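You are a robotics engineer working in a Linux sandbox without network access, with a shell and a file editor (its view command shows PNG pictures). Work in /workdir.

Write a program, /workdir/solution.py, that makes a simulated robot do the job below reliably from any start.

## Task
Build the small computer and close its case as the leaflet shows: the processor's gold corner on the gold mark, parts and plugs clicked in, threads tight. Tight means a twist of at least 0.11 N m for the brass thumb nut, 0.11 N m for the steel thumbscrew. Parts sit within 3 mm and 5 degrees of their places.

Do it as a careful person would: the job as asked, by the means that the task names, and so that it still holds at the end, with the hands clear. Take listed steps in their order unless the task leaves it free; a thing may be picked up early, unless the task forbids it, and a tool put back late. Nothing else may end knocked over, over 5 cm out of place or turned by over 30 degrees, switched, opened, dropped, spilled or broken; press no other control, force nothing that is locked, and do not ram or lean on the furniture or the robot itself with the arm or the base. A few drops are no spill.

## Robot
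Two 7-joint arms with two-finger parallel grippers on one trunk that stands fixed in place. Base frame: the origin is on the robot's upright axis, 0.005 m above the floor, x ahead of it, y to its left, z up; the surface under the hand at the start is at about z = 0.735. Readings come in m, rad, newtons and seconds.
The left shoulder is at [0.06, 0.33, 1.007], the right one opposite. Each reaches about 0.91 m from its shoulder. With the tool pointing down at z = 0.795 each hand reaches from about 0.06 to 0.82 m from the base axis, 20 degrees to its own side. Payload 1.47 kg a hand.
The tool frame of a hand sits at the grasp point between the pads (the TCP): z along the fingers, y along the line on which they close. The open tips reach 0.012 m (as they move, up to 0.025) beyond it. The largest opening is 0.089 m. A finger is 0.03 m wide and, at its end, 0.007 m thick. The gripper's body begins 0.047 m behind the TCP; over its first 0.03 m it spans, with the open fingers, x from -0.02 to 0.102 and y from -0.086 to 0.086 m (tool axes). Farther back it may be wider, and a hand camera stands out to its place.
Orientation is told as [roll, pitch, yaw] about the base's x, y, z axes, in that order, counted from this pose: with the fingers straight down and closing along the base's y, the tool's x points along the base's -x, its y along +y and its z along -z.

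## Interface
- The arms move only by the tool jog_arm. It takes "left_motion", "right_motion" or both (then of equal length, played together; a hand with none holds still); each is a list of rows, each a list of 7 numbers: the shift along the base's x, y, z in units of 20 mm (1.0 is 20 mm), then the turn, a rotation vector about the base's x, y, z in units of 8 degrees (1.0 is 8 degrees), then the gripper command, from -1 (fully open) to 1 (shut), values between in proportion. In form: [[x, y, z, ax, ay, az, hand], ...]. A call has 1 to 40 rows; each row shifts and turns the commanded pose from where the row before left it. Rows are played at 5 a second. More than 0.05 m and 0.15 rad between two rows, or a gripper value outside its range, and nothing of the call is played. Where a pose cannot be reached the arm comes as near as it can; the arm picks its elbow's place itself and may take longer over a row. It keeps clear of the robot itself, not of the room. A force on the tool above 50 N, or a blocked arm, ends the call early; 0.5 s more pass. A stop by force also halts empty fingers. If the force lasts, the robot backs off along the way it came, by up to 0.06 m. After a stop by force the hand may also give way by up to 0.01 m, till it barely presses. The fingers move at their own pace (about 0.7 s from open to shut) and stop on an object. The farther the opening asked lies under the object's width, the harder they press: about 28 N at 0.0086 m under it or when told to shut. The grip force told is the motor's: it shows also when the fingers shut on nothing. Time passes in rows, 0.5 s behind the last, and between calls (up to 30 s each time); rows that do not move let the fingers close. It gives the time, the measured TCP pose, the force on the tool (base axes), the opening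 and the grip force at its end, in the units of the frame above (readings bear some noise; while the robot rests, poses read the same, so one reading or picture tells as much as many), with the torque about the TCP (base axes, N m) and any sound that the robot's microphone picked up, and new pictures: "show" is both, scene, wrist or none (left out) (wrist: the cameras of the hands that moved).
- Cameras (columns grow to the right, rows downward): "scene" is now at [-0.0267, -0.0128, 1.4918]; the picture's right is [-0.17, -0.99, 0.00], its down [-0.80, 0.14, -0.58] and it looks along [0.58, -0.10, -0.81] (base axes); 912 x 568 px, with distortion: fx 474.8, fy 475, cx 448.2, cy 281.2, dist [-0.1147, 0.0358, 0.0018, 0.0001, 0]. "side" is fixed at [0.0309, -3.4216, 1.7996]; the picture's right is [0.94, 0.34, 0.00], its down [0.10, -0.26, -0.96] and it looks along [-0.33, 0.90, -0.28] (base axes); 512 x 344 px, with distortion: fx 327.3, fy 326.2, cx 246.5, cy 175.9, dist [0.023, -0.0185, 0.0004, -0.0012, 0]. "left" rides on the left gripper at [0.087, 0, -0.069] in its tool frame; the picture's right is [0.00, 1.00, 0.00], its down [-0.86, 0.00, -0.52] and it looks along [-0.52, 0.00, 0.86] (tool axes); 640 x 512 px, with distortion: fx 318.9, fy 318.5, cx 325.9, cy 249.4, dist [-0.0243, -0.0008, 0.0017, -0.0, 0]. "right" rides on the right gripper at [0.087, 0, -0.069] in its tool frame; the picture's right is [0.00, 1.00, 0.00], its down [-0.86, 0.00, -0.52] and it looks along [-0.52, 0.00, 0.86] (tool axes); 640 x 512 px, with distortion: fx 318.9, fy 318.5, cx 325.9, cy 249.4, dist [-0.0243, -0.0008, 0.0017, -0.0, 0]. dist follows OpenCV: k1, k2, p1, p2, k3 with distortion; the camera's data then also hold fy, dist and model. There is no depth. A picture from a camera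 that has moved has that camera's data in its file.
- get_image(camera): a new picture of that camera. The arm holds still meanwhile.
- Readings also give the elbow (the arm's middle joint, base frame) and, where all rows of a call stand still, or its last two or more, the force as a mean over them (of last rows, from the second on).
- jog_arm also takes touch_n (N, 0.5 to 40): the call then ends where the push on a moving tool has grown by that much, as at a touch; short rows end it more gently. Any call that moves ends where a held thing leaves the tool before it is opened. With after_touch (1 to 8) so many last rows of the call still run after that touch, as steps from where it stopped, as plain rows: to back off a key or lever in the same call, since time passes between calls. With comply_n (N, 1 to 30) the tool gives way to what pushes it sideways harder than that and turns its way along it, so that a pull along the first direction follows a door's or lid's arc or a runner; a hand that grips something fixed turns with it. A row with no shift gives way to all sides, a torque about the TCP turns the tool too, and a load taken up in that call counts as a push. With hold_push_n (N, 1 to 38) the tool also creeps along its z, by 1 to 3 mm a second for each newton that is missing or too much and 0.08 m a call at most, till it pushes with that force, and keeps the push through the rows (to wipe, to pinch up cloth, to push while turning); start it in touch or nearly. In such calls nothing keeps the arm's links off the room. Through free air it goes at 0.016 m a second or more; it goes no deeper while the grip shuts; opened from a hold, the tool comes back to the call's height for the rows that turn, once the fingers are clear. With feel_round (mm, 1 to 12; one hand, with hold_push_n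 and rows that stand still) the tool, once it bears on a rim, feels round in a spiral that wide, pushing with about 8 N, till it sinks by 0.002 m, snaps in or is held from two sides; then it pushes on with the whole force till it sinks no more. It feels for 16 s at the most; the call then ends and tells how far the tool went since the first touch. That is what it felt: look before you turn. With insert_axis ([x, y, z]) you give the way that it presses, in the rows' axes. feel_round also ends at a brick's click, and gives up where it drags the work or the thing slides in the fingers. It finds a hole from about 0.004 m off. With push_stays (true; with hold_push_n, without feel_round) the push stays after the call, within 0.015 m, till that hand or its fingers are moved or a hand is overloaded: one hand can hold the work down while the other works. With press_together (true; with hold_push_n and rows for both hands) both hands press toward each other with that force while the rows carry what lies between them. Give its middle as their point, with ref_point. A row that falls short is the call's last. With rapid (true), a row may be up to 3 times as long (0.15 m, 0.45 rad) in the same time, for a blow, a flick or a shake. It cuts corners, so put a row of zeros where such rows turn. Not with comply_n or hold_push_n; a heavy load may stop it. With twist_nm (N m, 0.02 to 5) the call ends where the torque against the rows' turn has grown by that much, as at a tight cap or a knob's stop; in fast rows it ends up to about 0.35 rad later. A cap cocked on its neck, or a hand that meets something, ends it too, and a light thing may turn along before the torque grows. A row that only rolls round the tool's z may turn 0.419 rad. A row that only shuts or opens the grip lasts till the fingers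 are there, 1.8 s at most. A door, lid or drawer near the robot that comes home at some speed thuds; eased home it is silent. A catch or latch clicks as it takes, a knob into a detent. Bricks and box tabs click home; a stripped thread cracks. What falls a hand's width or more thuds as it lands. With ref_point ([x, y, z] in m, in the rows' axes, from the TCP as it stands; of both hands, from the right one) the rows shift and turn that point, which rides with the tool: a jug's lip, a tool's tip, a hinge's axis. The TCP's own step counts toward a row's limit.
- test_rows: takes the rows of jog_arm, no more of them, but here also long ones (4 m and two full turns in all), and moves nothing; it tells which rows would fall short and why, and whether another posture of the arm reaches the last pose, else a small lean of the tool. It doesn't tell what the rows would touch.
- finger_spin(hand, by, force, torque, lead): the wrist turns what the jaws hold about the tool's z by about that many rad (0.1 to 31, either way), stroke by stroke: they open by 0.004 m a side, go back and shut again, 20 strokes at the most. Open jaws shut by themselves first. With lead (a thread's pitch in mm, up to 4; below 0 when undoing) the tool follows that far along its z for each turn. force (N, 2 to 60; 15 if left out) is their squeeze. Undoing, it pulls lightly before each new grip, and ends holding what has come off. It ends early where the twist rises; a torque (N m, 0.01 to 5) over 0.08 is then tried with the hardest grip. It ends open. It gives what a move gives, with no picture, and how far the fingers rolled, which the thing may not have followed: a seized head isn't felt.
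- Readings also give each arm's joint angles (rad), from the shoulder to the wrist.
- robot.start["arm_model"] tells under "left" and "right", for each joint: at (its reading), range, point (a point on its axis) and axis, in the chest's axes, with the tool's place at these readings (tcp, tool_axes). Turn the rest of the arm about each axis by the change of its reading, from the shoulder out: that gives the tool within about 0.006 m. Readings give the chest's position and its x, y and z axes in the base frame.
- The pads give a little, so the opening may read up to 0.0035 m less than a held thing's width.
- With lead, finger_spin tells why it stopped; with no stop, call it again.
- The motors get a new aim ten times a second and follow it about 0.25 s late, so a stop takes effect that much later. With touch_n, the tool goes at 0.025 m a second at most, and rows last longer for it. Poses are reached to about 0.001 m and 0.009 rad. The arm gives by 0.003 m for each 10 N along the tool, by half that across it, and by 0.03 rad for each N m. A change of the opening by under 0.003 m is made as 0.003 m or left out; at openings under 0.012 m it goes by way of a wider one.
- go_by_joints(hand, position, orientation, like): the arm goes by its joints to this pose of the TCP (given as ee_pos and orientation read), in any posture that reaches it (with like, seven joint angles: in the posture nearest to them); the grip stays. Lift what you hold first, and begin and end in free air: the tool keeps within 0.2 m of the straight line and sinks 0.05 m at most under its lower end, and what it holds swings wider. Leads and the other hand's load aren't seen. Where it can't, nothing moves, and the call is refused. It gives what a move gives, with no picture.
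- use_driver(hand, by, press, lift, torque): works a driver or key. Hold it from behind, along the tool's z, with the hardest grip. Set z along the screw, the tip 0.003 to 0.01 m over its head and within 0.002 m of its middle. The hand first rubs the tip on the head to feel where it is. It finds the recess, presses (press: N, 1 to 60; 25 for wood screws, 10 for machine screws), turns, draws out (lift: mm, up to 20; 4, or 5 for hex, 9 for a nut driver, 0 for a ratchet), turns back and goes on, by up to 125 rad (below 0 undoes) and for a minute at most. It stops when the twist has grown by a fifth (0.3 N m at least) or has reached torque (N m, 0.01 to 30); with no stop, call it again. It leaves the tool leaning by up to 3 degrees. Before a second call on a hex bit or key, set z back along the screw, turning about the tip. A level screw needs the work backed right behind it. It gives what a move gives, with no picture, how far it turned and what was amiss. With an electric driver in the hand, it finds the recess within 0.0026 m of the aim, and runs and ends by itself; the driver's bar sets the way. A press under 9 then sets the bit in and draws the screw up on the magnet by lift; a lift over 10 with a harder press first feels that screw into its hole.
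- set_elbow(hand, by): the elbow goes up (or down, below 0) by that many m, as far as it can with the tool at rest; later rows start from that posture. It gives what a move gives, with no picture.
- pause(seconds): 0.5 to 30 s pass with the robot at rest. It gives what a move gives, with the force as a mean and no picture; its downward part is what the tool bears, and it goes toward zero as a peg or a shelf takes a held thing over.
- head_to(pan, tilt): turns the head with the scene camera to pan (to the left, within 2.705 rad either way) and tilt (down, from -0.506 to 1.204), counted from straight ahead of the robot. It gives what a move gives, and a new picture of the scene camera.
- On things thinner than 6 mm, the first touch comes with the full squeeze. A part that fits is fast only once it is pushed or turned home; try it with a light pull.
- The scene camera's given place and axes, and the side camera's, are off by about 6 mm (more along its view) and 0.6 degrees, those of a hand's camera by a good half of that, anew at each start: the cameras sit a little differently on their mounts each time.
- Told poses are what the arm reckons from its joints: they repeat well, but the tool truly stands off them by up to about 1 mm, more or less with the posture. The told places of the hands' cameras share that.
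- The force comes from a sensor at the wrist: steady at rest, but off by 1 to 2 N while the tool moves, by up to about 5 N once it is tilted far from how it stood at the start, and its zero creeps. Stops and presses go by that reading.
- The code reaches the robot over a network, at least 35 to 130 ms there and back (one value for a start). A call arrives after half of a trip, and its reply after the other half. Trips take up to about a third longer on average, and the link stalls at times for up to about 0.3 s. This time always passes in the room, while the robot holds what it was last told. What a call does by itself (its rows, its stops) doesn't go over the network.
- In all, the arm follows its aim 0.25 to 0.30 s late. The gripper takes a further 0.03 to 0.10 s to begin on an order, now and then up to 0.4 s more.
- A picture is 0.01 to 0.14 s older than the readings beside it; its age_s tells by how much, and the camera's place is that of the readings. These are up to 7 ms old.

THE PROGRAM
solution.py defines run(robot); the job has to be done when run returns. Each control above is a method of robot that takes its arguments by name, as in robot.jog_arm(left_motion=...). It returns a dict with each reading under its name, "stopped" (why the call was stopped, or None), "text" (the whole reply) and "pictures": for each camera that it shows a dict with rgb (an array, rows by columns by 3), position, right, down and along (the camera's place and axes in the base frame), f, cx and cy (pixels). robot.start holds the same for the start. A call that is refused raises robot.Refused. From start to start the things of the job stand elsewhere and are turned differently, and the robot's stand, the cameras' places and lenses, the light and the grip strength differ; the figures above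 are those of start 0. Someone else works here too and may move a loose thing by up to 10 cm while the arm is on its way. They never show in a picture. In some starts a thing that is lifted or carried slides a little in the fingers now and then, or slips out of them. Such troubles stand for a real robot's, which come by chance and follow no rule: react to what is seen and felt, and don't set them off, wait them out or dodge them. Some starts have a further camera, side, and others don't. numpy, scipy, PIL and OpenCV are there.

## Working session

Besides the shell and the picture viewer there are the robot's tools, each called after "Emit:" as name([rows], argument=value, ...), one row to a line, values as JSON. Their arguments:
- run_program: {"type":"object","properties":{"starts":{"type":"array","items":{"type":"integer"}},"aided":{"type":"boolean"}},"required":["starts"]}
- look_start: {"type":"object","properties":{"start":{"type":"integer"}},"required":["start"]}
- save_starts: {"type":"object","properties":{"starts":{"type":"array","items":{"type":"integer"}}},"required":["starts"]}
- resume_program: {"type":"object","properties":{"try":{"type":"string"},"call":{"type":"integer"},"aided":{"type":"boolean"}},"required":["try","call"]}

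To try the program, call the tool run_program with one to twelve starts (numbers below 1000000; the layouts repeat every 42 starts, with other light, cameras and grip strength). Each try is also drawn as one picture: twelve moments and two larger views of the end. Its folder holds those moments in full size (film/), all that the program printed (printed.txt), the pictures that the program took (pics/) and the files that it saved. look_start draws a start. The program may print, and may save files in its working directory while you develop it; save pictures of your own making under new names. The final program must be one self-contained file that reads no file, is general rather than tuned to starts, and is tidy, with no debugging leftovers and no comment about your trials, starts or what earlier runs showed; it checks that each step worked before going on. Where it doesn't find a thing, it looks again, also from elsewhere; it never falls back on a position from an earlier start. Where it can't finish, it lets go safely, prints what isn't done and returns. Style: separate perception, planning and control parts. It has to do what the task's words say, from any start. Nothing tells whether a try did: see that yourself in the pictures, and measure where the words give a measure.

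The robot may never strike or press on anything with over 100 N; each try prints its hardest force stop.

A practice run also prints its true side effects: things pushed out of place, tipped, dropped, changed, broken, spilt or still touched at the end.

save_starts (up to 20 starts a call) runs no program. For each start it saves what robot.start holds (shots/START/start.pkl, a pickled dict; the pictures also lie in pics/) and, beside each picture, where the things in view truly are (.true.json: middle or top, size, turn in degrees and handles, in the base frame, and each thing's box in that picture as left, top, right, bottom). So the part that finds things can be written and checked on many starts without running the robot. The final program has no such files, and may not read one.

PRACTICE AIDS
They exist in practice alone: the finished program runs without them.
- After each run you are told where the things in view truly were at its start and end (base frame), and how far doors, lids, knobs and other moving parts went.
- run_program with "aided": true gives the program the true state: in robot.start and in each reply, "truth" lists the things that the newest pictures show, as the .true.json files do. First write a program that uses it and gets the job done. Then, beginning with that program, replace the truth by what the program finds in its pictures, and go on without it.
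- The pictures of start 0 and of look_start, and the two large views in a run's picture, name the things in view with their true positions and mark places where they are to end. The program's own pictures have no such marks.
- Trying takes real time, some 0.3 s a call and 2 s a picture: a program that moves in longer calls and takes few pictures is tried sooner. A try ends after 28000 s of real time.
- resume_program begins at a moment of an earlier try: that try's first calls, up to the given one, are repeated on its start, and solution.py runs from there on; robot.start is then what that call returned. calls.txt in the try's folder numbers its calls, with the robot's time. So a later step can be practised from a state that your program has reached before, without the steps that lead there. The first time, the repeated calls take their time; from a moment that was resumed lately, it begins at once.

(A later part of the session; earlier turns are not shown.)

```bash
cd /workdir && cat src/f_scene.py src/c2_parts.py
```

```text
BENCH_HEIGHT = 0.738
BENCH_BY_CASE = shift_mm(-242, 645)
LEAST_MERIT, SURE_MERIT = 0.25, 0.42


class Scene:
    """Where the things are, as far as the pictures have shown."""

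    def __init__(self, parts):
        self.case, self.bench, self.leaflet, self.tray = (Thing(*named) for named in (
            ("case", CASE), ("bench", BENCH), ("leaflet", LEAFLET), ("tray", TRAY)))
        self.card_rack, self.disk_rack = Thing("card holder", CARD_RACK), Thing("disk holder", DISK_RACK)
        self.parts, self.hood = parts, next(part for part in parts if part.shape is HOOD)
        self.things = [self.case, self.bench, self.leaflet, self.tray, self.card_rack, self.disk_rack, *parts]

    @property
    def level(self):
        return self.case.T[2, 3]

    def scenery(self, *without):
        return Shape.join([FLOOR] + [thing.placed for thing in self.things if thing.T is not None and thing not in without])

    def held_by(self, thing):
        return [part for part in self.parts if part.home and part.home[0] == thing.name]

    def holder_of(self, part):
        return next((thing for thing in self.things if part in self.held_by(thing)), None)

    def is_behind_case(self, part):
        x, y, _ = apply(inverse(self.case.T) @ part.T, part.middle)
        return x > 0.118 and abs(y) < 0.2

    def nearest_place(self, part):
        """Of the poses in the case that seat a part, the one nearest to how it stands."""
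        return min((part.seat @ twin for twin in part.twins), key=lambda place: gap(self.case.T @ place, part.T)[1])

    def is_in_place(self, part, distance=0.0022, angle=3 * DEG):
        return np.all(np.less(gap(self.case.T @ self.nearest_place(part), part.T), (distance, angle)))

    def laden(self, thing):
        """The shape of a thing with the parts that it holds, and the scenery round them."""
        held = self.held_by(thing)
        return Shape.join([thing.shape, *(part.shape.at(part.home[1]) for part in held)]), self.scenery(thing, *held)

    def move(self, thing, T):
        """Gives a thing a new pose, or none; the parts that it holds go with it."""
        thing.T = T
        for part in self.held_by(thing):
            part.T = None if T is None else T @ part.home[1]

    def obstacles(self, *without):
        """Coarse boxes for the arms to keep off; until the case is found, room for any layout."""
        if self.case.T is None:
            walls = [WALLS[:1].at(flat_pose(x, 0.5, 0.7, yaw * DEG)) for x, yaw in ((0.1, 16), (0.65, -16))]
            return Shape.join([TRUNK, *walls, Shape.of(box((150, 2000), 3000, (0, 900), GREY), box((720, 2000), 3000, (0, 1010), GREY))])
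        boxes = [TRUNK, WALLS.at(self.bench.T), CASE_BULK.at(self.case.T)]
        if self.hood.T is None or self.disk_rack.T is None:
            boxes.append(BENCH.at(self.bench.T @ shift(z=0.16)))
        return Shape.join(boxes + [thing.placed[thing.shape.hard] if thing.shape.hard.sum() < 5 else thing.bounds.at(thing.T)
                                   for thing in self.things[1:] if thing.T is not None and thing not in without
                                   and (thing.T[2, 3] < self.level + 0.06 or thing is self.hood)])

    def finger_obstacles(self, part):
        """All that the fingers must keep off when they handle a part; they may graze the bench."""
        return Shape.join([self.scenery(part, self.bench), Shape.join([BENCH, WALLS]).at(self.bench.T @ shift_mm(z=-1))])

    def find_case(self, views):
        """Finds the case roughly; the bench and the leaflet get a first place beside it."""
        ground = Shape.of(box(9000, 9000, (700, 725), BENCH_BLUE))
        T = sweep(CASE, shift(0.57, 0, BENCH_HEIGHT), 0.22, 30, views, ground)[1]
        fit = fit_shape(CASE, T, freedom(T, (7, 7, 9), (0.3, 0.3, 2)), clearest_views(views, CASE.at(T), ground, 1), ground, 5, 2)
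        log("find_case", round(fit.support, 2), fit.count, pp(fit.T))  #DEV
        if fit.support > 0.4 and fit.count > 500:
            self.case.T = flat_pose(*fit.T[:3, 3], yaw_of(fit.T))
            self.bench.T, self.leaflet.T = self.case.T @ BENCH_BY_CASE, self.case.T @ shift(0.18, 0.33)
        return self.case.T is not None

    def calibrate(self, views, shifts, turns):
        """Fits the case in each view, then solves for its pose and for the errors of the cameras' mounts."""
        mounts = list({id(view.mount): view.mount for view in views}.values())
        ground = FLOOR.at(shift(z=self.level))
        ground.colour = BENCH.colour
        fits = [fit_shape(CASE, self.case.T, freedom(self.case.T, shifts, turns), [view], ground, 5, 2) for view in views]
        usable = [(view, fit) for view, fit in zip(views, fits) if fit.count > 300 and fit.support > 0.4]
        arm_error = np.diag(np.repeat((0.35 * MM, 0.04 * DEG), 3) ** 2)
        weights = [np.linalg.cholesky(np.linalg.inv(9 * fit.covariance + arm_error)).T for _, fit in usable]

        def residuals(unknown):
            case, errors = twisted(self.case.T, unknown[:6]), unknown[6:].reshape(-1, 6)
            mount_of = {id(mount): twisted(np.eye(4), error) for mount, error in zip(mounts, errors)}
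            apart = [case[2, :2] / (0.03 * DEG), (errors / np.repeat((8 * MM, 0.5 * DEG), 3)).ravel()]
            for (view, fit), weight in zip(usable, weights):
                seen = view.told @ mount_of[id(view.mount)] @ inverse(view.T) @ fit.T
                apart.append(weight @ twist_between(case, seen))
                if view.touch is not None:
                    apart.append((apply(inverse(seen), view.touch)[2:] - BOARD_TOP * MM) / (0.1 * MM))
            return np.concatenate(apart)

        solution = least_squares(residuals, np.zeros(6 + 6 * len(mounts)), loss="soft_l1", x_scale=MM)
        log("calibrate", len(usable), np.array([f.support for f in fits]), "touch", np.array([apply(inverse(f.T), v.touch)[2] * 1e3 - 16 for v, f in usable if v.touch is not None]), "rms", np.sqrt(np.mean(solution.fun ** 2)).round(2), solution.x * 1e3)  #DEV
        change = twisted(self.case.T, solution.x[:6]) @ inverse(self.case.T)
        for thing in self.things:
            thing.T = None if thing.T is None else change @ thing.T
        for mount, error in zip(mounts, solution.x[6:].reshape(-1, 6)):
            mount[:] = twisted(np.eye(4), error)
        return all(sum(view.mount is mount for view, _ in usable) >= 4 for mount in mounts)

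    def fit(self, thing, guess, free, views, tries=1):
        shape, scenery = self.laden(thing)
        views = clearest_views(views, shape.at(guess), scenery)
        fit = fit_shape(shape, guess, free, views, scenery, min(1.6 + 35 * thing.size, 6), tries)
        fit.colour = colour_agreement(shape.at(fit.T), views, scenery)
        fit.doubts = sum(gap(T, fit.T)[0] < 0.006 for T in thing.misses)
        return fit

    def anchor(self, views):
        """For each view, the correction that puts the case in its place: the arm's error. Follows the case if it has slid."""
        def fit_each():
            shape = Shape.join([CASE, HOOD.at(self.hood.home[1])]) if self.hood.seated else CASE
            scenery = self.scenery(self.case, self.hood.seated and self.hood)
            fits = [fit_shape(shape, self.case.T, freedom(self.case.T, 1.3, 0.18), [view], scenery, 5) for view in views]
            log("    anchor", *("%.2f %d %s" % (fit.support, fit.count, tw(self.case.T, fit.T)) for fit in fits))  #DEV
            return fits, max(fits, key=lambda fit: fit.count)

        fits, widest = fit_each()
        if widest.count > 150 and widest.support < 0.4:
            found = self.search(self.case, [self.case.T], 0.11, 30, views)
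            if found.support > widest.support + 0.08:
                self.move(self.case, flat_pose(*found.T[:2, 3], self.level, yaw_of(found.T)))
                fits, widest = fit_each()
        good = [fit.count > 80 and fit.support > 0.3 for fit in fits]
        drift = sum(twist_between(self.case.T, fit.T) * usable for fit, usable in zip(fits, good)) / 4
        self.move(self.case, twisted(self.case.T, drift * (1, 1, 0, 0, 0, 1)))
        return [self.case.T @ inverse(fit.T) if usable else np.eye(4) for fit, usable in zip(fits, good)]

    def follow(self, thing, views, shifts, turns, frame=None, further=4):
        """Fits a thing near where it is thought to be, or further off if it is not there; tells its support, or 0 if it is not seen."""
        frame = shift(*apply(thing.T, thing.middle)) if frame is None else frame
        free = freedom(thing.T, shifts, turns, frame)
        near, far = self.fit(thing, thing.T, free, views), self.fit(thing, thing.T, (free.T * further).T, views, 3)
        fit = max(near, far, key=lambda fit: fit.support * np.sqrt(max(near.count, far.count))
                  - 0.17 * np.linalg.norm(twist_between(thing.T, fit.T) @ np.linalg.pinv(free)))
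        log("    follow", thing.name, "near %.2f far %.2f c %.2f n %d" % (near.support, far.support, fit.colour, fit.count), "moved", tw(frame, fit.T @ inverse(thing.T) @ frame))  #DEV
        note_fit(self, thing, fit, views)  #DEV
        seen = (fit.support - 0.18) * np.sqrt(fit.count) > 1.2 and (fit.colour > 0.1 or fit.support > 0.45)
        if seen:
            self.move(thing, fit.T)
        return fit.support * seen

    def is_perched(self, thing, T):
        """Whether a loose thing would lie on something other than the bench, and so perhaps aslant."""
        return thing.shape.at(T).corners()[:, 2].min() > self.level + 0.003

    def follow_resting(self, part, views):
        """Fits a part that rests on something, after the holder that it stands in; tells its support."""
        holder = self.holder_of(part)
        if holder not in (None, self.case) and not self.follow(holder, views, (1, 1, 0), (0, 0, 0.4)):
            return 0
        height, tilt = (1.5, 3) if not holder and self.is_perched(part, part.T) else (0.3, 0.1)
        return self.follow(part, views, (1.5, 1.5, height), (tilt, tilt, 0.05 / part.size), further=(4, 4, 1, 1, 1, 4))

    def settle(self, part, views):
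        """Lets a loose part tilt or rise, if that fits the views clearly better."""
        frame = shift(*apply(part.T, part.middle))
        level, free = (self.fit(part, part.T, freedom(part.T, *play, frame), views, 3)
                       for play in (((2, 2, 0.1), (0, 0, 3)), (2, (4, 4, 3))))
        log("    settle", part.name, "%.2f %.2f" % (level.support, free.support), tw(part.T, level.T), tw(part.T, free.T))  #DEV
        part.T = free.T if free.support > level.support + 0.08 else level.T

    def orient(self, part, views):
        """Tells by its markings which way round a part lies whose outline does not show that."""
        if part.shape is FAN or part.shape is PROCESSOR:
            ways, marks = (FAN_TURNS, fan_likeness) if part.shape is FAN else (turns(4), gold_likeness)
            scenery = self.scenery(part)
            log("    orient", np.array([sum(marks(part.T @ way, view, scenery) for view in views) for way in ways]))  #DEV
            best = max(ways, key=lambda way: sum(marks(part.T @ way, view, scenery) for view in views))
            part.T, part.home = part.T @ best, part.home and (part.home[0], part.home[1] @ best)

    def search(self, thing, guesses, reach, leeway, views):
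        """The best fit of a thing that rests near one of the guesses."""
        shape, scenery = self.laden(thing)
        found = sorted((sweep(shape, T, reach, leeway, views, scenery) for T in guesses), key=lambda hit: -hit[0])
        log("  swept", [((apply(T, thing.middle)[:2] * 1e3).astype(int).tolist(), round(s, 2)) for s, T in found[:4]])  #DEV
        fits, play = [Fit(None)], 1.2 + 8 * thing.size
        for score, T in found[:3]:
            if score > 0.6 * found[0][0]:
                height, tilt = (4, 7) if self.is_perched(thing, T) else (0.1, 0)
                free = freedom(T, (play, play, height), (tilt, tilt, 1.5 + 0.1 / thing.size), shift(*apply(T, thing.middle)))
                fits += [self.fit(thing, T @ way, free, views) for way in turns(1 + (thing is self.hood))]
        fits.sort(key=lambda fit: -fit.merit)
        log("search", thing.name, *("(%.2f s%.2f c%.2f n%d %s)" % (f.merit, f.support, f.colour, f.count, (apply(f.T, thing.middle)[:2] * 1e3).round()) for f in fits[:3] if f.T is not None))  #DEV
        return fits[0]

    def find_near(self, thing, guesses, leeway, views):
        """Finds a large thing within some 14 cm of a guess, by a finer search if need be; tells whether it was found."""
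        fit = self.search(thing, guesses, 0.14, leeway, views)
        if fit.support < 0.35:
            tiles = [shift(x, y) @ T for T in guesses for x, y in itertools.product((-0.085, 0, 0.085), repeat=2)]
            fit = max(fit, self.search(thing, tiles, 0.045, leeway, views), key=lambda fit: fit.support)
        if fit.support > 0.22:
            self.move(thing, fit.T)
        return fit.support > 0.22

    def find_fixtures(self, views):
        """Finds the bench, the leaflet, the hood and the holders, with the parts that stand in them."""
        self.move(self.case, self.case.T)
        self.bench.T, self.leaflet.T = self.case.T @ BENCH_BY_CASE, None
        self.bench.T = fit_shape(BENCH, self.bench.T, freedom(self.bench.T, (8, 8, 0), (0, 0, 0.3), self.case.T), views,
                                 Shape.join([self.scenery(self.bench), TRUNK]), 12).T
        return all([self.find_near(thing, [self.case.T @ shift(x, y) for x in xs], leeway, views) for thing, xs, y, leeway in (
            (self.hood, (-0.08, 0.04, 0.16), -0.43, 90), (self.leaflet, (0.22,), 0.33, 15), (self.tray, (-0.17,), 0.11, 15),
            (self.disk_rack, (-0.1,), 0.42, 60), (self.card_rack, (0.08,), 0.37, 45))])

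    def bench_spots(self, part, views):
        """The places on the bench that have a part's colours."""
        hiding = Shape.join([TRUNK, self.scenery(part, self.bench)[1:]])
        height = part.shape.at(part.rests()[0]).centre[:, 2].max()
        grid = apply(self.bench.T, np.dstack(np.broadcast_arrays(*np.ogrid[0:0.6:0.003, -1.24:-0.01:0.003], height)))
        return colour_spots(part.shape, np.median(part.bounds.half), grid, views, hiding, 10 if part.pitch else 6) - height * Z

    def ledges(self, part, spacing):
        """The places on other things onto which a part may have fallen."""
        scenery, patch = self.scenery(part), spacing * np.mgrid[-0.5:0.5:5j, -0.5:0.5:5j, 0:1].reshape(3, -1).T
        for x, y in apply(part.T, part.middle)[:2] + spacing * np.mgrid[-2:3, -2:3].reshape(2, -1).T:
            height = 3 - np.percentile(scenery.cast(np.array((x, y, 3)), unit(patch + (self.level - 3) * Z))[0], 35)
            if height > self.level + 0.003:
                yield x, y, height

    def fit_at_home(self, part, views):
        """The fit of a part in its holder, which is looked for first."""
        holder = self.holder_of(part)
        if not holder or holder is not self.case and not self.find_near(holder, [holder.T], 90, views):
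            return Fit(None)
        T = holder.T @ part.home[1]
        fit = self.fit(part, T, freedom(T, 1.5, 1.5), views, 2)
        log("  at home", part.name, "s%.2f c%.2f n%d" % (fit.support, fit.colour, fit.count), tw(T, fit.T))  #DEV
        fit.support += -0.1 if holder is self.case else 0.1
        return fit

    def find(self, part, views):
        """Finds a part in its holder, or on any of its faces on the bench or where it has fallen; tells the merit of the best fit."""
        best = at_home = self.fit_at_home(part, views)
        rests, reach = [shift(*-apply(rest, part.middle)[:2]) @ rest for rest in part.rests()], 0.8 * min(part.size, 0.025)
        for places, thorough in ((self.bench_spots(part, views), 2), (list(self.ledges(part, 2 * reach)) if part.fallen else [], 1)):
            for count, rest in enumerate(rests):
                if count < thorough or best.merit < SURE_MERIT:
                    fit = self.search(part, [shift(*place) @ rest for place in places], reach, 180, views)
                    best = fit if fit.merit > best.merit + 0.08 * (best is at_home or thorough < 2) else best
        if best.merit > LEAST_MERIT:
            part.T, part.astray = best.T, best.merit < SURE_MERIT
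            if best is not at_home:
                part.home = None
                self.settle(part, views)
            self.orient(part, views)
        return best.merit
@dataclass(eq=False)
class Grip:
    """A pose of the tool in a part's frame, the part's width between the pads, and the side that the tool slants in from."""
    T: np.ndarray
    width: float
    cost: float = 0.0
    slant: tuple = (0, 0, 0)

    def backed(self, distance):
        return shift(*distance * unit(self.slant - self.T[:3, 2])) @ self.T


@dataclass(eq=False)
class Thing:
    name: str
    shape: Shape
    tilts: tuple = ((0, 0),)
    T: np.ndarray = None

    def __post_init__(self):
        self.bounds = self.shape.bounds()
        self.middle, self.size = self.bounds.centre[0], self.bounds.radius[0]
        self.misses = []  # the poses at which the fingers did not get hold of it

    @property
    def placed(self):
        return self.shape.at(self.T)

    def rests(self):
        """The poses in which it lies on a level: tipped about x, then y, by each pair of degrees in `tilts`."""
        poses = [turn(Y * about_y * DEG) @ turn(X * about_x * DEG) for about_x, about_y in self.tilts]
        return [shift(z=-self.shape.at(T).corners()[:, 2].min()) @ T for T in poses]


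@dataclass(eq=False)
class Part(Thing):
    seat: np.ndarray = None      # where it belongs, in the case's frame
    depth: float = 0.0           # how far above its seat it meets the rim
    drop: float = 0.0            # how far above its seat the fingers may have to let it go
    rest: float = 0.0            # how far above its seat it rests until it is clicked in or screwed down
    most: float = 42             # the hardest push that is tried for its click, in newtons
    pitch: float = 0.0           # of its thread, in mm
    twins: tuple = (np.eye(4),)  # the turns that leave it looking the same
    grips: tuple = ()            # grips that can seat it
    spare_grips: tuple = ()      # grips that can only lift it
    presses: tuple = ()          # ways of setting the finger tips on its top
    home: tuple = None           # the name of the thing that holds it, and its pose there
    origin: tuple = None         # the home that it was taken from, and may have slipped back into
    meeting: np.ndarray = None   # for a plug on its lead: where it changes hands, in the case's frame
    detour: tuple = None         # for a plug: by how many mm its way bends, to clear the case and keep the lead slack
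    astray: bool = False         # whether it has left the place where it was last seen
    fallen: bool = False         # whether it may lie on other things
    engaged: bool = False        # whether it was found to be on its thread already
    seated: bool = False

    @property
    def clicks(self):
        return self.rest > 0 and not self.pitch


def pinch(tips, along, closing, width, cost=0.0, slant=(0, 0, 0)):
    """The two grips, one for each side of the camera, that put the finger tips at a point (mm)."""
    tcp = np.array(tips) * MM - along * tip_reach(width * MM)
    return [Grip(facing(along, side * np.cross(closing, along), tcp), width * MM, cost, slant) for side in (1, -1)]


def top_pinch(tips, closing, width, slant=(0, 0, 0)):
    """Grips from straight above, and leaning ones that let the arm reach further."""
    ways = [(-Z, 0)] + [(unit(side * np.cross(closing, Z) - Z), 0.4) for side in (-0.4, 0.4)]
    return [grip for along, cost in ways for grip in pinch(tips + (8 + 3 * cost) * Z + 8 * along, along, closing, width, cost, slant)]


def turns(count, axis=Z, height=0):
    return [shift_mm(z=height) @ turn(axis * 2 * np.pi * k / count) @ shift_mm(z=-height) for k in range(count)]


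FAN_TURNS = [face @ side for face in turns(2) for side in turns(4, X, 30)]


def parts_in_order():
    """The parts in the order of the leaflet."""
    upright, overturned, on_sides = (0, 0), (180, 0), ((90, 0), (-90, 0))
    processor = Part("processor", PROCESSOR, (upright, overturned), seat=shift_mm(-2.8, 54, 21.7), depth=3.2 * MM, drop=2.4 * MM,
                     grips=[grip for z, cost in ((2, 0), (3.6, 4)) for closing in (Y, X) for grip in pinch((0, 0, z), -Z, closing, 38, cost)],
                     home=("tray", shift_mm(z=16)))
    cooler = Part("cooler", COOLER, (upright, overturned, (90, 0)), seat=shift_mm(-3, 53.8, 27), depth=12.2 * MM, twins=turns(2),
                  grips=top_pinch(24 * Z, Y, 58) + pinch((0, 0, 24), -Z, X, 58, 0.3))
    nuts = [Part(f"{name} thumb nut", NUT, ((0, 82.7), overturned), seat=shift_mm(x, y, 29.7), depth=10.9 * MM, rest=5 * MM, pitch=0.7,
                 twins=turns(12), grips=pinch((0, 0, 39.5), -Z, Y, 18) + pinch((6.5, 0, 43), -bearing(180, 15), Y, 18, 1),
                 spare_grips=pinch((3, 0, 18), X, Y, 8) + pinch((2.5, 0, 2), bearing(0, 97.3), Y, 8, 0.3) + pinch((5, 0, 52), X, Y, 18, 0.3))
            for name, (x, y) in zip(("rear", "front"), STUD_PLACES)]
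    cell = Part("clock cell", CELL, ((0, 90),), seat=shift_mm(-86, 77, 15.5), depth=8.2 * MM, rest=3.5 * MM, most=27, twins=turns(2),
                grips=pinch((0, 0, 11.5), -Z, X, 3.2) + pinch((0, 0, 15), -Z, X, 3.2, 1), home=("tray", shift_mm(0, -57, 4)))
    sink = Part("heat sink", HEAT_SINK, (upright, overturned, (90, 0), (0, 90)), seat=shift_mm(-60, 130, 17), depth=3.3 * MM, rest=1.5 * MM,
                twins=turns(2), grips=pinch((0, 0, 8), -Z, Y, 32) + pinch((0, 0, 8), -Z, X, 32, 0.1), presses=pinch((0, 0, 19.7), -Z, X, 0))
    memory = [Part(f"{name} memory module", MEMORY, on_sides, seat=shift_mm(-2.7, y + 0.5, 15.3), depth=18.2 * MM, rest=3.7 * MM,
                   grips=top_pinch(19 * Z, Y, 6.8), presses=pinch((0, 0, 34), -Z, X, 0) + pinch((0, 0, 34), -Z, Y, 0),
                   home=("card holder", shift_mm(0, place, 4.5)))
              for name, y, place in (("left", 2, 25), ("right", -22, 63))]
    cards = [Part(name, shape, on_sides, seat=shift_mm(62, y, 16), depth=8.3 * MM, rest=1.5 * MM, grips=pinch((-2, 0, 48), -Z, Y, 1.6),
                  presses=pinch((-2, 0, 64.3), -Z, X, 0), home=("card holder", shift_mm(0, place, 4.5)))
             for name, shape, y, place in (("sound card", SOUND_CARD, 111, -60), ("network card", NETWORK_CARD, 151, -14))]
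    fan = Part("case fan", FAN, ((0, -90), upright), seat=shift_mm(99, 28, 50), depth=24 * MM, rest=1.5 * MM,
               grips=[grip for x, z, lean in ((-13, 45, 5), (-11, 43, 17), (-9, 42, 30))
                      for grip in pinch((x, 0, z), -bearing(180, lean), Y, 60, lean / 60)],
               spare_grips=[Grip(way @ grip.T, grip.width) for way in FAN_TURNS for grip in pinch((-2, 0, 24), -X, Y, 60)],
               presses=pinch((-4, 0, 60), -Z, Y, 0) + pinch((-3, 0, 61), -bearing(180, 10), X, 0))
    plugs = [Part(name, shape, seat=shift_mm(x, y, 17.3), depth=9.4 * MM, rest=3.7 * MM, grips=grips, spare_grips=spare_grips,
                  presses=pinch((-20.5, 0, 29.3), -Z, Y, 0), home=("case", shift_mm(place, -159, height) @ turn(X * -90 * DEG)),
                  meeting=shift_mm(0.85 * x - 3, -115, 67) @ turn(X * -55 * DEG), detour=(12, 0, 1) if x < 0 else (3, 0, 6))
             for name, shape, x, y, place, height, grips, spare_grips in (
                 ("data plug", DATA_PLUG, -60, -50, 6.5, 49.3, top_pinch((-10, 0, 19), Y, 8.3, -0.7 * X), pinch((0, 2.2, 0), Y, X, 15.7)),
                 ("power plug", POWER_PLUG, 22.2, -48.6, 57, 50.7, top_pinch((-4, 0, 14), Y, 10.6, -0.7 * X), pinch((31, 3.3, 14.6), Y, Z, 29.3)))]
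    disks = [Part(f"{name} disk", DISK, ((0, 90),), seat=shift_mm(x, y, 11.8), depth=36.2 * MM, rest=1.5 * MM, twins=turns(2),
                  grips=top_pinch(78 * Z, X, 7), presses=pinch((0, 0, 100), -Z, Y, 0), home=("disk holder", shift_mm(place, 0, 5)))
             for name, (x, y), place in zip(("rear", "middle", "front"), BAY_PLACES, (-40, 0, 40))]
    hood = Part("hood", HOOD, seat=shift_mm(0, 0.5, 5), depth=118 * MM, grips=top_pinch((-10, 0, 128), X, 17.4))
    screws = [Part(f"{name} thumbscrew", SCREW, ((0, 90), (0, 59), overturned), seat=shift_mm(x, y, 115), depth=8.3 * MM, rest=4.5 * MM,
                   pitch=0.8, twins=turns(12),
                   grips=[grip for x, z, lean, cost in ((0, 13.5, 0, 0), (0, 17.3, 0, 0.2), (0, 18.5, 0, 0.8), (6.5, 18, 26, 1), (6.5, 20.5, 26, 1.5))
                          for grip in pinch((x, 0, z), -bearing(180, lean), Y, 18, cost)],
                   spare_grips=pinch((6, 0, 0.3), X, Y, 18) + pinch((4, 0, 26), X, Y, 18) + pinch((0, 0, 7), Z, Y, 3.5)
                   + pinch((4, 0, -8.7), X, Y, 3.5) + pinch((10, 0, 20), bearing(0, 121), Y, 18))
              for name, (x, y) in zip(("left", "right"), SCREW_PLACES)]
    return [processor, cooler, *nuts, cell, sink, *memory, *cards, fan, *plugs, *disks, hood, *screws]
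```

```bash
cd /workdir && cat src/n_grasps.py src/m_paths.py
```

```text
APPROACH = 0.055
HOVER = 0.008
HAND_OVER_COST, SET_ASIDE_COST = 3.0, 11.0
CRAMPED_COST, DESPERATE_COST = 9.0, 15.0
STROKE = 1.6  # rad of one turning stroke on a thread
HOOD_LIFT, HOOD_TURNING_PLACE = 0.14, (0.56, -0.33)
GIVING_SLACK, TAKING_SLACK = 0.012, 0.018


@dataclass(eq=False)
class Stance:
    """How a hand stands to a part, and the opening that leaves its fingers room there."""
    hand: "Hand"
    grip: Grip
    twin: np.ndarray
    opening: float
    cost: float
    later: list = ()

    def tool(self, part_pose, back=0.0):
        return part_pose @ self.twin @ self.grip.backed(back)


def cheapest(stances):
    return min((stance for stance in stances if np.isfinite(stance.cost)), key=lambda stance: stance.cost, default=None)


def backward(T, distance):
    return T @ shift(z=-distance)


def upward(T, distance):
    return shift(z=1.3 * distance) @ T


def finger_room(poses, width, scenery):
    """The opening for a grip that passes through some tool poses, and a cost that grows as the room shrinks."""
    scenery = scenery[np.linalg.norm(scenery.centre - poses[0][:3, 3], axis=1) < scenery.radius + 0.3]

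    def free(opening, nudge=np.eye(4)):
        return all(gripper_shape(min(opening, WIDEST)).at(nudge @ T).clearance(scenery, 0.002) > 0.2 * MM for T in poses)

    slacks = list(itertools.takewhile(lambda slack: free(width + slack), np.array((0, 3, 5, 8, 12, 18, 26)) * MM))
    if len(slacks) < 2:
        return WIDEST, np.inf
    sideways = unit(np.cross(poses[0][:3, 1], Z))
    blocked = sum(not free(width + slacks[-1] / 2, shift(*sideways * step * MM)) for step in (-4, -1.5, 1.5, 4))
    return min(width + min(slacks[-1], MM + 0.65 * slacks[-1]), WIDEST), 0.15 * (7 - len(slacks)) ** 2 + 0.5 * blocked ** 2


def waists(part):
    """Places where a part as it lies has two opposite faces side by side: the middle, the way across and the width."""
    shape, up, found = part.shape[part.shape.hard], part.T[2, :3], {}
    for i in np.argsort(-np.prod(shape.half, 1))[:3]:
        R, half, centre = shape.R[i], shape.half[i], shape.centre[i]
        closings = list(R.T)
        if shape.round[i]:
            level = unit(np.cross(R[:, 2], up + 0.01 * R[:, 0]))
            closings[:2] = axis_rotations(R[:, 2], np.array((0, -12, 12, -24, 24, -60, 60, 90)) * DEG) @ level
        top, along = centre + up * (0.999 - shape[[i]].cast(centre + up, -up[None])[0]), R[:, half.argmax()] * half.max()
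        places = [centre, top] + [centre + share * along for share in (-0.7, 0.7) if half.max() > 0.012]
        for closing, place in itertools.product((way for way in closings if abs(way @ up) < 0.55), places):
            (near, _, facing_near), (far, _, facing_far) = (shape.cast(place + side * closing, -side * closing[None]) for side in (1, -1))
            if min(facing_near[0] @ closing, -facing_far[0] @ closing) > 0.98 and 2 - near[0] - far[0] < WIDEST - 0.01:
                middle = place + closing * (far - near) / 2
                found[tuple(np.r_[middle * 400, np.abs(closing) * 20, closing @ up * 20].round())] = middle, closing, 2 - near[0] - far[0]
    return found.values()


def loose_grips(part, scenery):
    """Grips from above that have room on a part as it lies, with the deepest bite for each way of standing to it."""
    up = part.T[2, :3]
    scenery = scenery[np.linalg.norm(scenery.centre - part.T[:3, 3], axis=1) < scenery.radius + 0.25].at(inverse(part.T))
    for (middle, closing, width), lean, aside in itertools.product(waists(part), (0, -0.25, 0.25, -0.45, 0.45, -0.65, 0.65), (0, -12, 12)):
        along = unit(closing * (closing @ up) - up + lean * np.cross(closing, up))
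        lever = np.linalg.norm(np.cross(middle - part.middle, up))
        for bite in (14, 8, 4, 2.5, 1.5):
            tips = middle / MM + bite * along + aside * np.cross(closing, along)
            grips = [grip for grip in pinch(tips, along, closing, round(width / MM, 1), 3 / min(bite, 15 - abs(aside)) + 30 * lever + abs(lean))
                     if all(gripper_shape(grip.width + slack).at(grip.T).clearance(scenery, 0.002) > 0.2 * MM for slack in (3 * MM, 0))]
            if grips and gripper_shape(grips[0].width + 1.5 * MM).at(grips[0].T).clearance(part.shape, 0.002) > 0.5 * MM:
                yield from grips
                break


@functools.lru_cache(200)
def second_grips(part, grip):
    """The grips that have room on a part beside a first one: each with its twin, its opening and that room."""
    def swept(width, slack):
        opened = gripper_shape(min(width + slack, WIDEST))
        return Shape.join([gripper_shape(width), opened, opened.at(shift(z=-0.025))])

    holding, found = swept(grip.width, GIVING_SLACK).at(grip.T), []
    for new in (*part.grips, *part.spare_grips):
        taking = swept(new.width, TAKING_SLACK).at(new.T)
        for twin in (twin for twin in part.twins if (twin @ new.T)[:3, 2] @ grip.T[:3, 2] < 0.3):
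            room = taking.at(twin).clearance(holding, 0.005)
            if room > 0.3 * MM:
                found.append((new, twin, min(new.width + TAKING_SLACK, WIDEST), room))
    return found


class Planner:
    """Chooses grips, viewpoints and routes for the hands as they stand in the scene."""

    def __init__(self, scene, hands):
        self.scene, self.hands = scene, hands
        self.failures = []  # the hands and tool poses at which a step went wrong
        self.parked = {hand: Reach(hand.kinematics, scene.obstacles()).posture([self.parking(hand)])[0] for hand in hands}

    @staticmethod
    def parking(hand):
        return facing(-Z, X, (0.4, 0.34 if hand.side == "left" else -0.43, 1.13))

    def partner(self, hand):
        return self.hands[hand is self.hands[0]]

    def blame(self, hand, T):
        """A cost that makes a hand stand otherwise where a step has gone wrong before."""
        return sum(1 + (gap(T, tool)[1] < 0.1) for other, tool in self.failures if other is hand and gap(T, tool)[0] < 0.12)

    def reach(self, hand, partner_joints=None, without=None, hands_meet=False, load=None):
        partner = self.partner(hand)
        places, radii = Reach(partner.kinematics, None, load=partner.load).balls(partner.joints if partner_joints is None else partner_joints)
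        count = len(partner.kinematics.ball_radii if hands_meet else radii)
        return Reach(hand.kinematics, self.scene.obstacles(hand.part, without), (places[:, :count], radii[:count]), load or hand.load)

    def route(self, hand, poses):
        """Postures that lead to above the first pose, in a posture that suits them all; None if there are none."""
        reach = self.reach(hand, hands_meet=bool(self.partner(hand).part))
        joints, cost = reach.posture([reach.above(poses[0]), *poses], hand.joints)
        return self.reach(hand).route(hand.joints, joints, hand.trail) if np.isfinite(cost) else None

    def is_free(self, part):
        """Whether a part can be swung about with the arm."""
        return part.meeting is None and part is not self.scene.hood and not part.engaged

    def carrying(self, part, start, end):
        """The poses through which a plug or the hood is carried straight; none for parts that swing with the arm."""
        if part.meeting is not None:
            return [shift(*self.scene.case.T[:3, :3] @ part.detour * MM) @ halfway(start, end), end]
        if part is not self.scene.hood:
            return []
        height, yaw = self.scene.level + HOOD_LIFT, wrap(yaw_of(end) - yaw_of(start))
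        turning = [flat_pose(*HOOD_TURNING_PLACE, height, yaw_of(start) + angle) for angle in np.linspace(0, yaw, 6)]
        nearer = shift(*self.scene.case.T[:3, 0] * min(0, 0.62 - start[0, 3])) @ start
        return [shift(z=0.04) @ start] + [shift(z=height - T[2, 3]) @ T for T in (nearer, *turning, end)] + [end]

    def stances(self, part, part_pose, hand, grip, way_out, carried=(), twins=None):
        """A stance for each twin of a part at a pose; `way_out` gives the tool's pose before or after."""
        scenery = self.scene.finger_obstacles(part)
        load = None if grip in part.presses else part.bounds.at(inverse(grip.T))
        reach = self.reach(hand, self.parked[self.partner(hand)], part, load=load)
        for twin in twins or part.twins:
            T, *later = (pose @ twin @ grip.T for pose in (part_pose, *carried))
            if T[2, 2] < -0.3:
                opening, cost = finger_room([T, way_out(T, 0.02), way_out(T, APPROACH), *later], grip.width, scenery)
                if np.isfinite(cost):
                    cost += reach.posture([reach.above(way_out(T, APPROACH)), T, *later])[1]
                    yield Stance(hand, grip, twin, opening, cost + self.blame(hand, T) + 0.1 * grip.cost, later)

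    def seating(self, part, hand, grip):
        """The best stance for setting a part into its seat with a grip."""
        if part.pitch and (grip.T[2, 2] > -0.87 or abs(grip.T[2, 1]) > 0.1):
            return None
        seat = self.scene.case.T @ shift(z=part.drop) @ part.seat
        further = [seat @ turn(-Z * STROKE * share) for share in (0.5, 1) if part.pitch]
        if part.meeting is not None and not hand.part:
            further = self.carrying(part, seat, self.scene.case.T @ part.meeting)
        return cheapest(self.stances(part, seat, hand, grip, upward, further))

    def pressing(self, part):
        """The best stance for pressing on the top of a part that rests in its seat."""
        return cheapest(stance for hand, grip in itertools.product(self.hands, part.presses)
                        for stance in self.stances(part, self.scene.case.T @ part.seat, hand, grip, upward))

    def free_place(self, hand):
        """A tool pose at which the held part touches the bench in a free place, or None."""
        part, scene = hand.part, self.scene
        spots = apply(scene.case.T, [(x, y, 0.02) for x in np.arange(-0.17, 0.16, 0.03) for y in np.arange(-0.5, 0.52, 0.03)])
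        room = scene.scenery(part, scene.bench).distance(spots) - part.size
        attitudes = [hand.aim] * int(hand.aim[2, 2] < -0.7) + [facing(-Z, bearing(yaw)) for yaw in (0, -90, 90)]
        for spot in spots[np.argsort(0.05 * np.linalg.norm(spots - hand.aim[:3, 3], axis=1) - np.minimum(room, 0.06))[:40]]:
            for attitude in attitudes:
                lying = pose(attitude[:3, :3], spot) @ inverse(hand.grip.T)
                lowest = Shape.join([part.shape, gripper_shape(hand.grip.width).at(hand.grip.T)]).at(lying).corners()[:, 2].min()
                lying = shift(z=scene.level - lowest) @ lying
                if cheapest(self.stances(part, shift(z=0.002) @ lying, hand, hand.grip, upward, twins=part.twins[:1])):
                    return lying @ hand.grip.T
        return None

    def takings(self, part, giver, grip, costs):
        """The stances in which the other hand can take a part from a grip, with the costs from there on."""
        taker = self.partner(giver)
        if part.meeting is not None and giver.side == "left":
            return []
        return [Stance(taker, new, twin, opening, HAND_OVER_COST + new.cost + costs[taker, new] - 50 * room)
                for new, twin, opening, room in second_grips(part, grip) if np.isfinite(costs[taker, new])]

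    def costs_to_seat(self, part):
        """For each hand and grip, the cost of getting the part seated from there, by hand-overs if need be."""
        costs = {}
        for hand, grip in itertools.product(self.hands, (*part.grips, *part.spare_grips)):
            seating = self.seating(part, hand, grip) if grip in part.grips else None
            costs[hand, grip] = seating.cost if seating else np.inf
        for _ in range(2 if part.spare_grips else 0):
            costs = {key: min([cost, *(stance.cost for stance in self.takings(part, *key, costs))]) for key, cost in costs.items()}
        return costs

    def picking(self, part, costs):
        """The stance in which to pick a part up: with its own grips if they have room, else with any that has."""
        def rate(options, twins=None):
            for hand, grip, cost in options:
                for stance in self.stances(part, part.T, hand, grip, backward, carried, twins) if np.isfinite(cost) else ():
                    stance.cost += grip.cost + cost + 3 * abs(stance.tool(part.T)[2, 1])
                    yield stance

        def onward(hand, grip):
            ways = [self.seating(part, hand, grip), *self.takings(part, hand, grip, costs)]
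            return min([SET_ASIDE_COST, *(way.cost + 1 for way in ways if way)])

        carried = self.carrying(part, part.T, self.scene.case.T @ (part.seat if part.meeting is None else part.meeting))
        stances = list(rate((*key, cost) for key, cost in costs.items()))
        if not carried and not any(stance.cost < CRAMPED_COST - 1 for stance in stances):
            scenery = self.scene.finger_obstacles(part)
            grips = sorted(loose_grips(part, scenery), key=lambda grip: grip.cost + finger_room([part.T @ grip.T], grip.width, scenery)[1])
            options = ((hand, grip, onward(hand, grip)) for grip in grips for hand in self.hands
                       if cheapest(self.stances(part, part.T, hand, grip, backward, twins=part.twins[:1])))
            stances += rate(itertools.islice(options, 60), part.twins[:1])
        return cheapest(stances)

    def picking_cost(self, part, hood_pose):
        """What it would cost to pick a part up and seat it if the hood stood at that pose."""
        hood = self.scene.hood
        hood.T, actual = hood_pose, hood.T
        stance, hood.T = self.picking(part, self.costs_to_seat(part)), actual
        return stance.cost if stance else np.inf

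    def hood_removal(self):
        """The stance for taking the hood to a free place well to the right of the case."""
        hood, scenery = self.scene.hood, self.scene.scenery(self.scene.hood, self.scene.bench)
        places = [self.scene.case.T @ flat_pose(x, y, 0, yaw * DEG)
                  for x, y, yaw in itertools.product((0, 0.05, -0.05, 0.1, 0.16), (-0.43, -0.47, -0.39), (-90, 90))]
        free = [shift(z=0.012) @ T for T in places if HOOD[:1].at(T).clearance(scenery) > 0.015]
        return cheapest(stance for T in free[:6] for grip in hood.grips
                        for stance in self.stances(hood, hood.T, self.hands[1], grip, backward, self.carrying(hood, hood.T, T)))

    def way_up(self, hand):
        """The pose above a hand at which it is clear of everything: drawn toward the shoulder if it is out of reach."""
        reach, inward = self.reach(hand), unit((hand.kinematics.shoulder - hand.aim[:3, 3]) * (1, 1, 0))
        poses = (reach.above(shift(*inward * distance) @ hand.aim) for distance in (0, 0.015, 0.03, 0.06))
        return next((T for T in poses if len(hand.kinematics.postures(T))), hand.aim)

    def meeting_poses(self, giver, taken, reach):
        """Poses in free air at which the held part could pass to a second tool pose in its frame, each with a cost."""
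        given = giver.grip.T
        spread = facing(unit(given[:3, 2] - taken[:3, 2]), given[:3, 2] + taken[:3, 2] + 0.01 * given[:3, 0], giver.part.middle)
        toward_taker = facing(-Y if giver.side == "left" else Y, -Z) @ inverse(spread)
        rolls = (0, -35, 35) if given[:3, 2] @ taken[:3, 2] > -0.9 else (0, -90, 90, 180)
        for (y, cost), yaw, roll in itertools.product(((0.2, 0), (0.08, 0.3)), (0, -35, 35), rolls):
            T = shift(*apply(self.scene.case.T, (-0.05, y, 0.06))) @ turn(Z * yaw * DEG) @ turn(Y * roll * DEG) @ toward_taker
            T = max((reach.above(T @ tool) @ inverse(tool) for tool in (given, taken)), key=lambda raised: raised[2, 3])
            yield T, cost + 4 * (T[2, 3] - self.scene.level)

    def meeting(self, giver, taking):
        """The pose at which a part is best handed over, and its cost."""
        part, taken, case = giver.part, taking.tool(np.eye(4)), self.scene.case.T
        alone, best = Reach(giver.kinematics, self.scene.obstacles(part), load=giver.load), (None, np.inf)
        for T, surcharge in self.meeting_poses(giver, taken, alone) if part.meeting is None else [(case @ part.meeting, 0)]:
            joints, cost = alone.posture([T @ giver.grip.T, backward(T @ giver.grip.T, APPROACH)], giver.joints)
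            cost += surcharge + self.blame(giver, T @ giver.grip.T) + self.blame(taking.hand, T @ taken)
            if cost < best[1]:
                beside, before = self.reach(taking.hand, joints, part, hands_meet=True), backward(T @ taken, 2 * APPROACH)
                way = [beside.above(before), before, *(later @ taken for later in (T, *self.carrying(part, T, case @ part.seat)))]
                best = min(best, (T, cost + beside.posture(way)[1]), key=lambda option: option[1])
        return best

    def route_to_see(self, hand, target, sights):
        """A route to the first of some sights of a target (direction, distance, camera sides) that the hand can get to."""
        partner = self.partner(hand)
        raised = Reach(partner.kinematics, self.scene.obstacles()).posture([shift(z=0.04) @ partner.aim], partner.joints, 20)[0]
        reach = self.reach(hand, None if raised is None else np.array([partner.joints, raised]))
        for direction, distance, sides in sights:
            poses = [T for T in (tool_to_see(target, direction, distance, side) for side in sides) if reach.hand_room(T) > 0.022]
            joints, cost, T = min(((*reach.posture([T], hand.joints), T) for T in poses), key=lambda option: option[1], default=(0, np.inf, 0))
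            if cost < 1.3 and reach.room(joints).min() > 0.018:
                route = reach.route(hand.joints, joints, hand.trail, roundabout=False)
                if route:
                    return route
        return []

    def route_to_watch(self, holder):
        """A route to where the other hand's camera best tells where a held part is."""
        part, hand = holder.part, self.partner(holder)
        foot = part.T @ shift(z=part.depth / 2)
        scenery = Shape.join([self.scene.scenery(part), gripper_shape(holder.width).at(holder.T)])
        target, nearest = apply(part.T, part.middle * (1, 1, 0.5)), 0.19 + part.size

        def information(camera):
            edges = Edges(View.imagined(camera), part.placed, scenery, 3 + 30 * part.size)
            J = edges.jacobian(foot) * np.repeat((MM, DEG), 3) * edges.weight[:, None]
            return J.T @ J

        def doubt(direction):
            variances = np.diag(np.linalg.inv(known + information(facing(-direction, Z, target + direction * nearest))))
            crossing = max(0, (unit(holder.kinematics.shoulder - target) - unit(hand.kinematics.shoulder - target)) @ direction)
            return variances @ (1, 1, 0.3, 0.1, 0.1, 0) * (1 + 6 * crossing)

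        known = information(holder.T @ CAMERA_ON_TOOL) + np.eye(6)
        directions = [bearing(azimuth, tilt) for azimuth in range(0, 360, 30) for tilt in (40, 58)]
        sights = [(value * (nearest + further) ** 2, direction, nearest + further)
                  for direction, value in zip(directions, map(doubt, directions)) for further in (0, 0.04, 0.09)]
        return self.route_to_see(hand, target, [(direction, distance, [side * unit(np.cross(Z, direction)) - Z for side in (0, -1, 1, -9, 9)])
                                                for _, direction, distance in sorted(sights, key=lambda sight: sight[0])])
HAND_BALLS = np.array([(0, side * y, z, r) for side in (-1, 1)
                       for y, z, r in ((0.015, 0.005, 0.025), (0.04, -0.005, 0.025), (0.06, -0.055, 0.03))]
                      + [(0, 0, -0.09, 0.055), (0.094, 0, -0.082, 0.025)])
FOLLOW_LIMIT = 1.0


class Reach:
    """Postures and joint paths of one arm that keep off the obstacles and off the other arm's balls."""

    def __init__(self, kinematics, obstacles, other_balls=None, load=None):
        self.kinematics, self.obstacles, self.other_balls = kinematics, obstacles, other_balls
        self.hand_balls = HAND_BALLS if load is None else np.vstack([HAND_BALLS, np.c_[load.corners(), np.full(8, 0.005)]])

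    def balls(self, joints):
        """Places (postures by balls) and radii of the balls of the arm, then of the hand and its load."""
        tools, places = self.kinematics.forward(joints)
        return (np.concatenate([places, apply(tools, self.hand_balls[:, :3])], 1),
                np.r_[self.kinematics.ball_radii, self.hand_balls[:, 3]])

    def room(self, joints, with_hand=True):
        """The clearance of each ball in each posture; without the hand, that counts against the other arm only."""
        places, radii = self.balls(joints)
        count = len(radii) if with_hand else len(self.kinematics.ball_radii)
        room = np.ones(places.shape[:2])
        room[:, :count] = self.obstacles.distance(places[:, :count])
        if self.other_balls is not None:
            others, other_radii = self.other_balls
            apart = cdist(places.reshape(-1, 3), others.reshape(-1, 3)) - np.tile(other_radii, len(others))
            room = np.minimum(room, apart.min(1).reshape(room.shape))
        return room - radii

    def hand_room(self, T):
        """The clearance of the hand and its load at a tool pose, or at each of an array of them."""
        return (self.obstacles.distance(apply(T, self.hand_balls[:, :3])) - self.hand_balls[:, 3]).min(-1)

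    def above(self, T):
        """The tool pose, raised until the hand and its load are clear of the obstacles."""
        poses = np.array([shift(z=height) @ T for height in np.arange(0, 0.25, 0.01)])
        room = self.hand_room(poses)
        return poses[np.argmax(room > min(0.02, room.max() - 0.003))]

    def strain(self, joints):
        """How awkward each posture is."""
        swivel = self.kinematics.swivel(self.kinematics.forward(joints)[1])
        return (0.5 * swivel ** 2 + 0.06 * joints[:, 2] ** 2 + 0.04 * joints[:, 4] ** 2
                + 32 * np.maximum(0, 0.25 - self.kinematics.margin(joints)) ** 2
                + 3 * np.maximum(0, 0.8 - joints[:, 3]) + 2 * np.maximum(0, 0.35 - np.abs(joints[:, 5])))

    def posture(self, poses, near=None, pull=0.05):
        """The best posture at the first pose from which the tool can go straight through the others, and its cost."""
        costs, later = 0, None
        for T in reversed(poses):
            joints = self.kinematics.postures(T)
            if not len(joints):
                return None, np.inf
            own = self.strain(joints)
            keep = np.argsort(own)[:70]
            joints, room = joints[keep], self.room(joints[keep], with_hand=False).min(1)
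            own = np.where(room > 0.005, own[keep] / len(poses) + 1500 * np.maximum(0, 0.045 - room) ** 2, np.inf)
            if later is not None:
                change = np.abs(joints[:, None] - later).max(2)
                own += (costs + np.where(change < FOLLOW_LIMIT, change ** 2, np.inf)).min(1)
            costs, later = own, joints
        if near is not None:
            costs = costs + pull * np.abs(later - near).max(1) + 0.3 * (later[:, 5] * near[5] < 0)
        return later[costs.argmin()], costs.min()

    def passable(self, start, end):
        """Whether the straight way between two postures is free."""
        room = self.room(np.linspace(start, end, 4 + int(np.abs(end - start).max() / 0.08)))
        return np.all(room > np.minimum(0.025, room[[0, -1]].min(0) - 0.004))

    def legs(self, start, end):
        """The straight way between two postures, cut into legs that are as direct as the robot demands."""
        tips, middle = self.kinematics.forward(np.linspace(start, end, 15))[0][:, :3, 3], (start + end) / 2
        if (tips[:, 2].min() > tips[[0, -1], 2].min() - 0.04
                and np.linalg.norm(tips - np.linspace(tips[0], tips[-1], 15), axis=1).max() < 0.17):
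            return [end]
        return self.legs(start, middle) + self.legs(middle, end)

    def stopovers(self, start, end):
        """Postures near the way between two others, with the tool raised or drawn in."""
        for arm_share, roll_share in ((0, 0), (1, 1), (0.5, 0.5), (0, 1), (1, 0), (0.5, 0), (0.5, 1)):
            joints = start + (end - start) * np.r_[[arm_share] * 6, roll_share]
            T = self.kinematics.forward(joints)[0][0]
            inward = unit((0.4, self.kinematics.shoulder[1] * 0.7, T[2, 3]) - T[:3, 3])
            for offset in (0 * Z, 0.07 * Z, 0.16 * Z, -0.1 * T[:3, 2], 0.04 * Z + 0.14 * inward, 0.22 * Z + 0.12 * inward):
                options = self.kinematics.postures(shift(*offset) @ T)
                if len(options):
                    options = options[np.argsort(np.sum((options - joints) ** 2, 1))[:30]]
                    yield options[np.minimum(self.room(options).min(1), 0.04).argmax()]

    def scattered(self, start, end):
        """Easy, free postures scattered round the way between two others, most densely at its ends."""
        chance = np.random.default_rng(0)
        shares, spreads = chance.uniform(-0.5, 1.5, (2000, 1)).clip(0, 1), chance.uniform(0.1, 0.45, (2000, 1))
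        joints = start + (end - start) * shares + spreads * chance.normal(size=(2000, 7))
        easy = self.strain(joints) < 0.4 + self.strain(np.array([start, end])).max()
        return joints[easy & (self.kinematics.margin(joints) > 0.08) & (self.room(joints).min(1) > 0.045)][:150]

    def route_among(self, nodes):
        """The quickest free way from the first of some postures to the second, or None."""
        times = 0.9 + cdist(nodes, nodes)
        for _ in range(8 * len(nodes)):
            length, before = dijkstra(times, indices=0, return_predecessors=True)
            if not np.isfinite(length[1]):
                break
            path = [1]
            while path[0]:
                path.insert(0, before[path[0]])
            blocked = next((leg for leg in zip(path, path[1:]) if not self.passable(*nodes[list(leg)])), None)
            if blocked is None:
                return [joints for leg in zip(path, path[1:]) for joints in self.legs(*nodes[list(leg)])]
            times[blocked] = np.inf
        return None

    def route(self, start, end, trail, roundabout=True):
        """Postures to pass through on the way from one to another, if any. The trail by which the arm came may lead out again."""
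        if self.passable(start, end):
            return self.legs(start, end)
        nodes = np.array([start, end, *trail, *(joints for joints in self.stopovers(start, end) if self.room(joints).min() > 0.015)])
        return self.route_among(nodes) or roundabout and self.route_among(np.vstack([nodes, self.scattered(start, end)]))


def tool_to_see(target, direction, distance, toward):
    """The tool pose that puts the camera at a distance from the target, on the `toward` side of the fingers."""
    sight = facing(-direction, toward, target + direction * distance)
    return sight @ turn(Z * np.pi / 2) @ turn(X * -8 * DEG) @ inverse(CAMERA_ON_TOOL)
```

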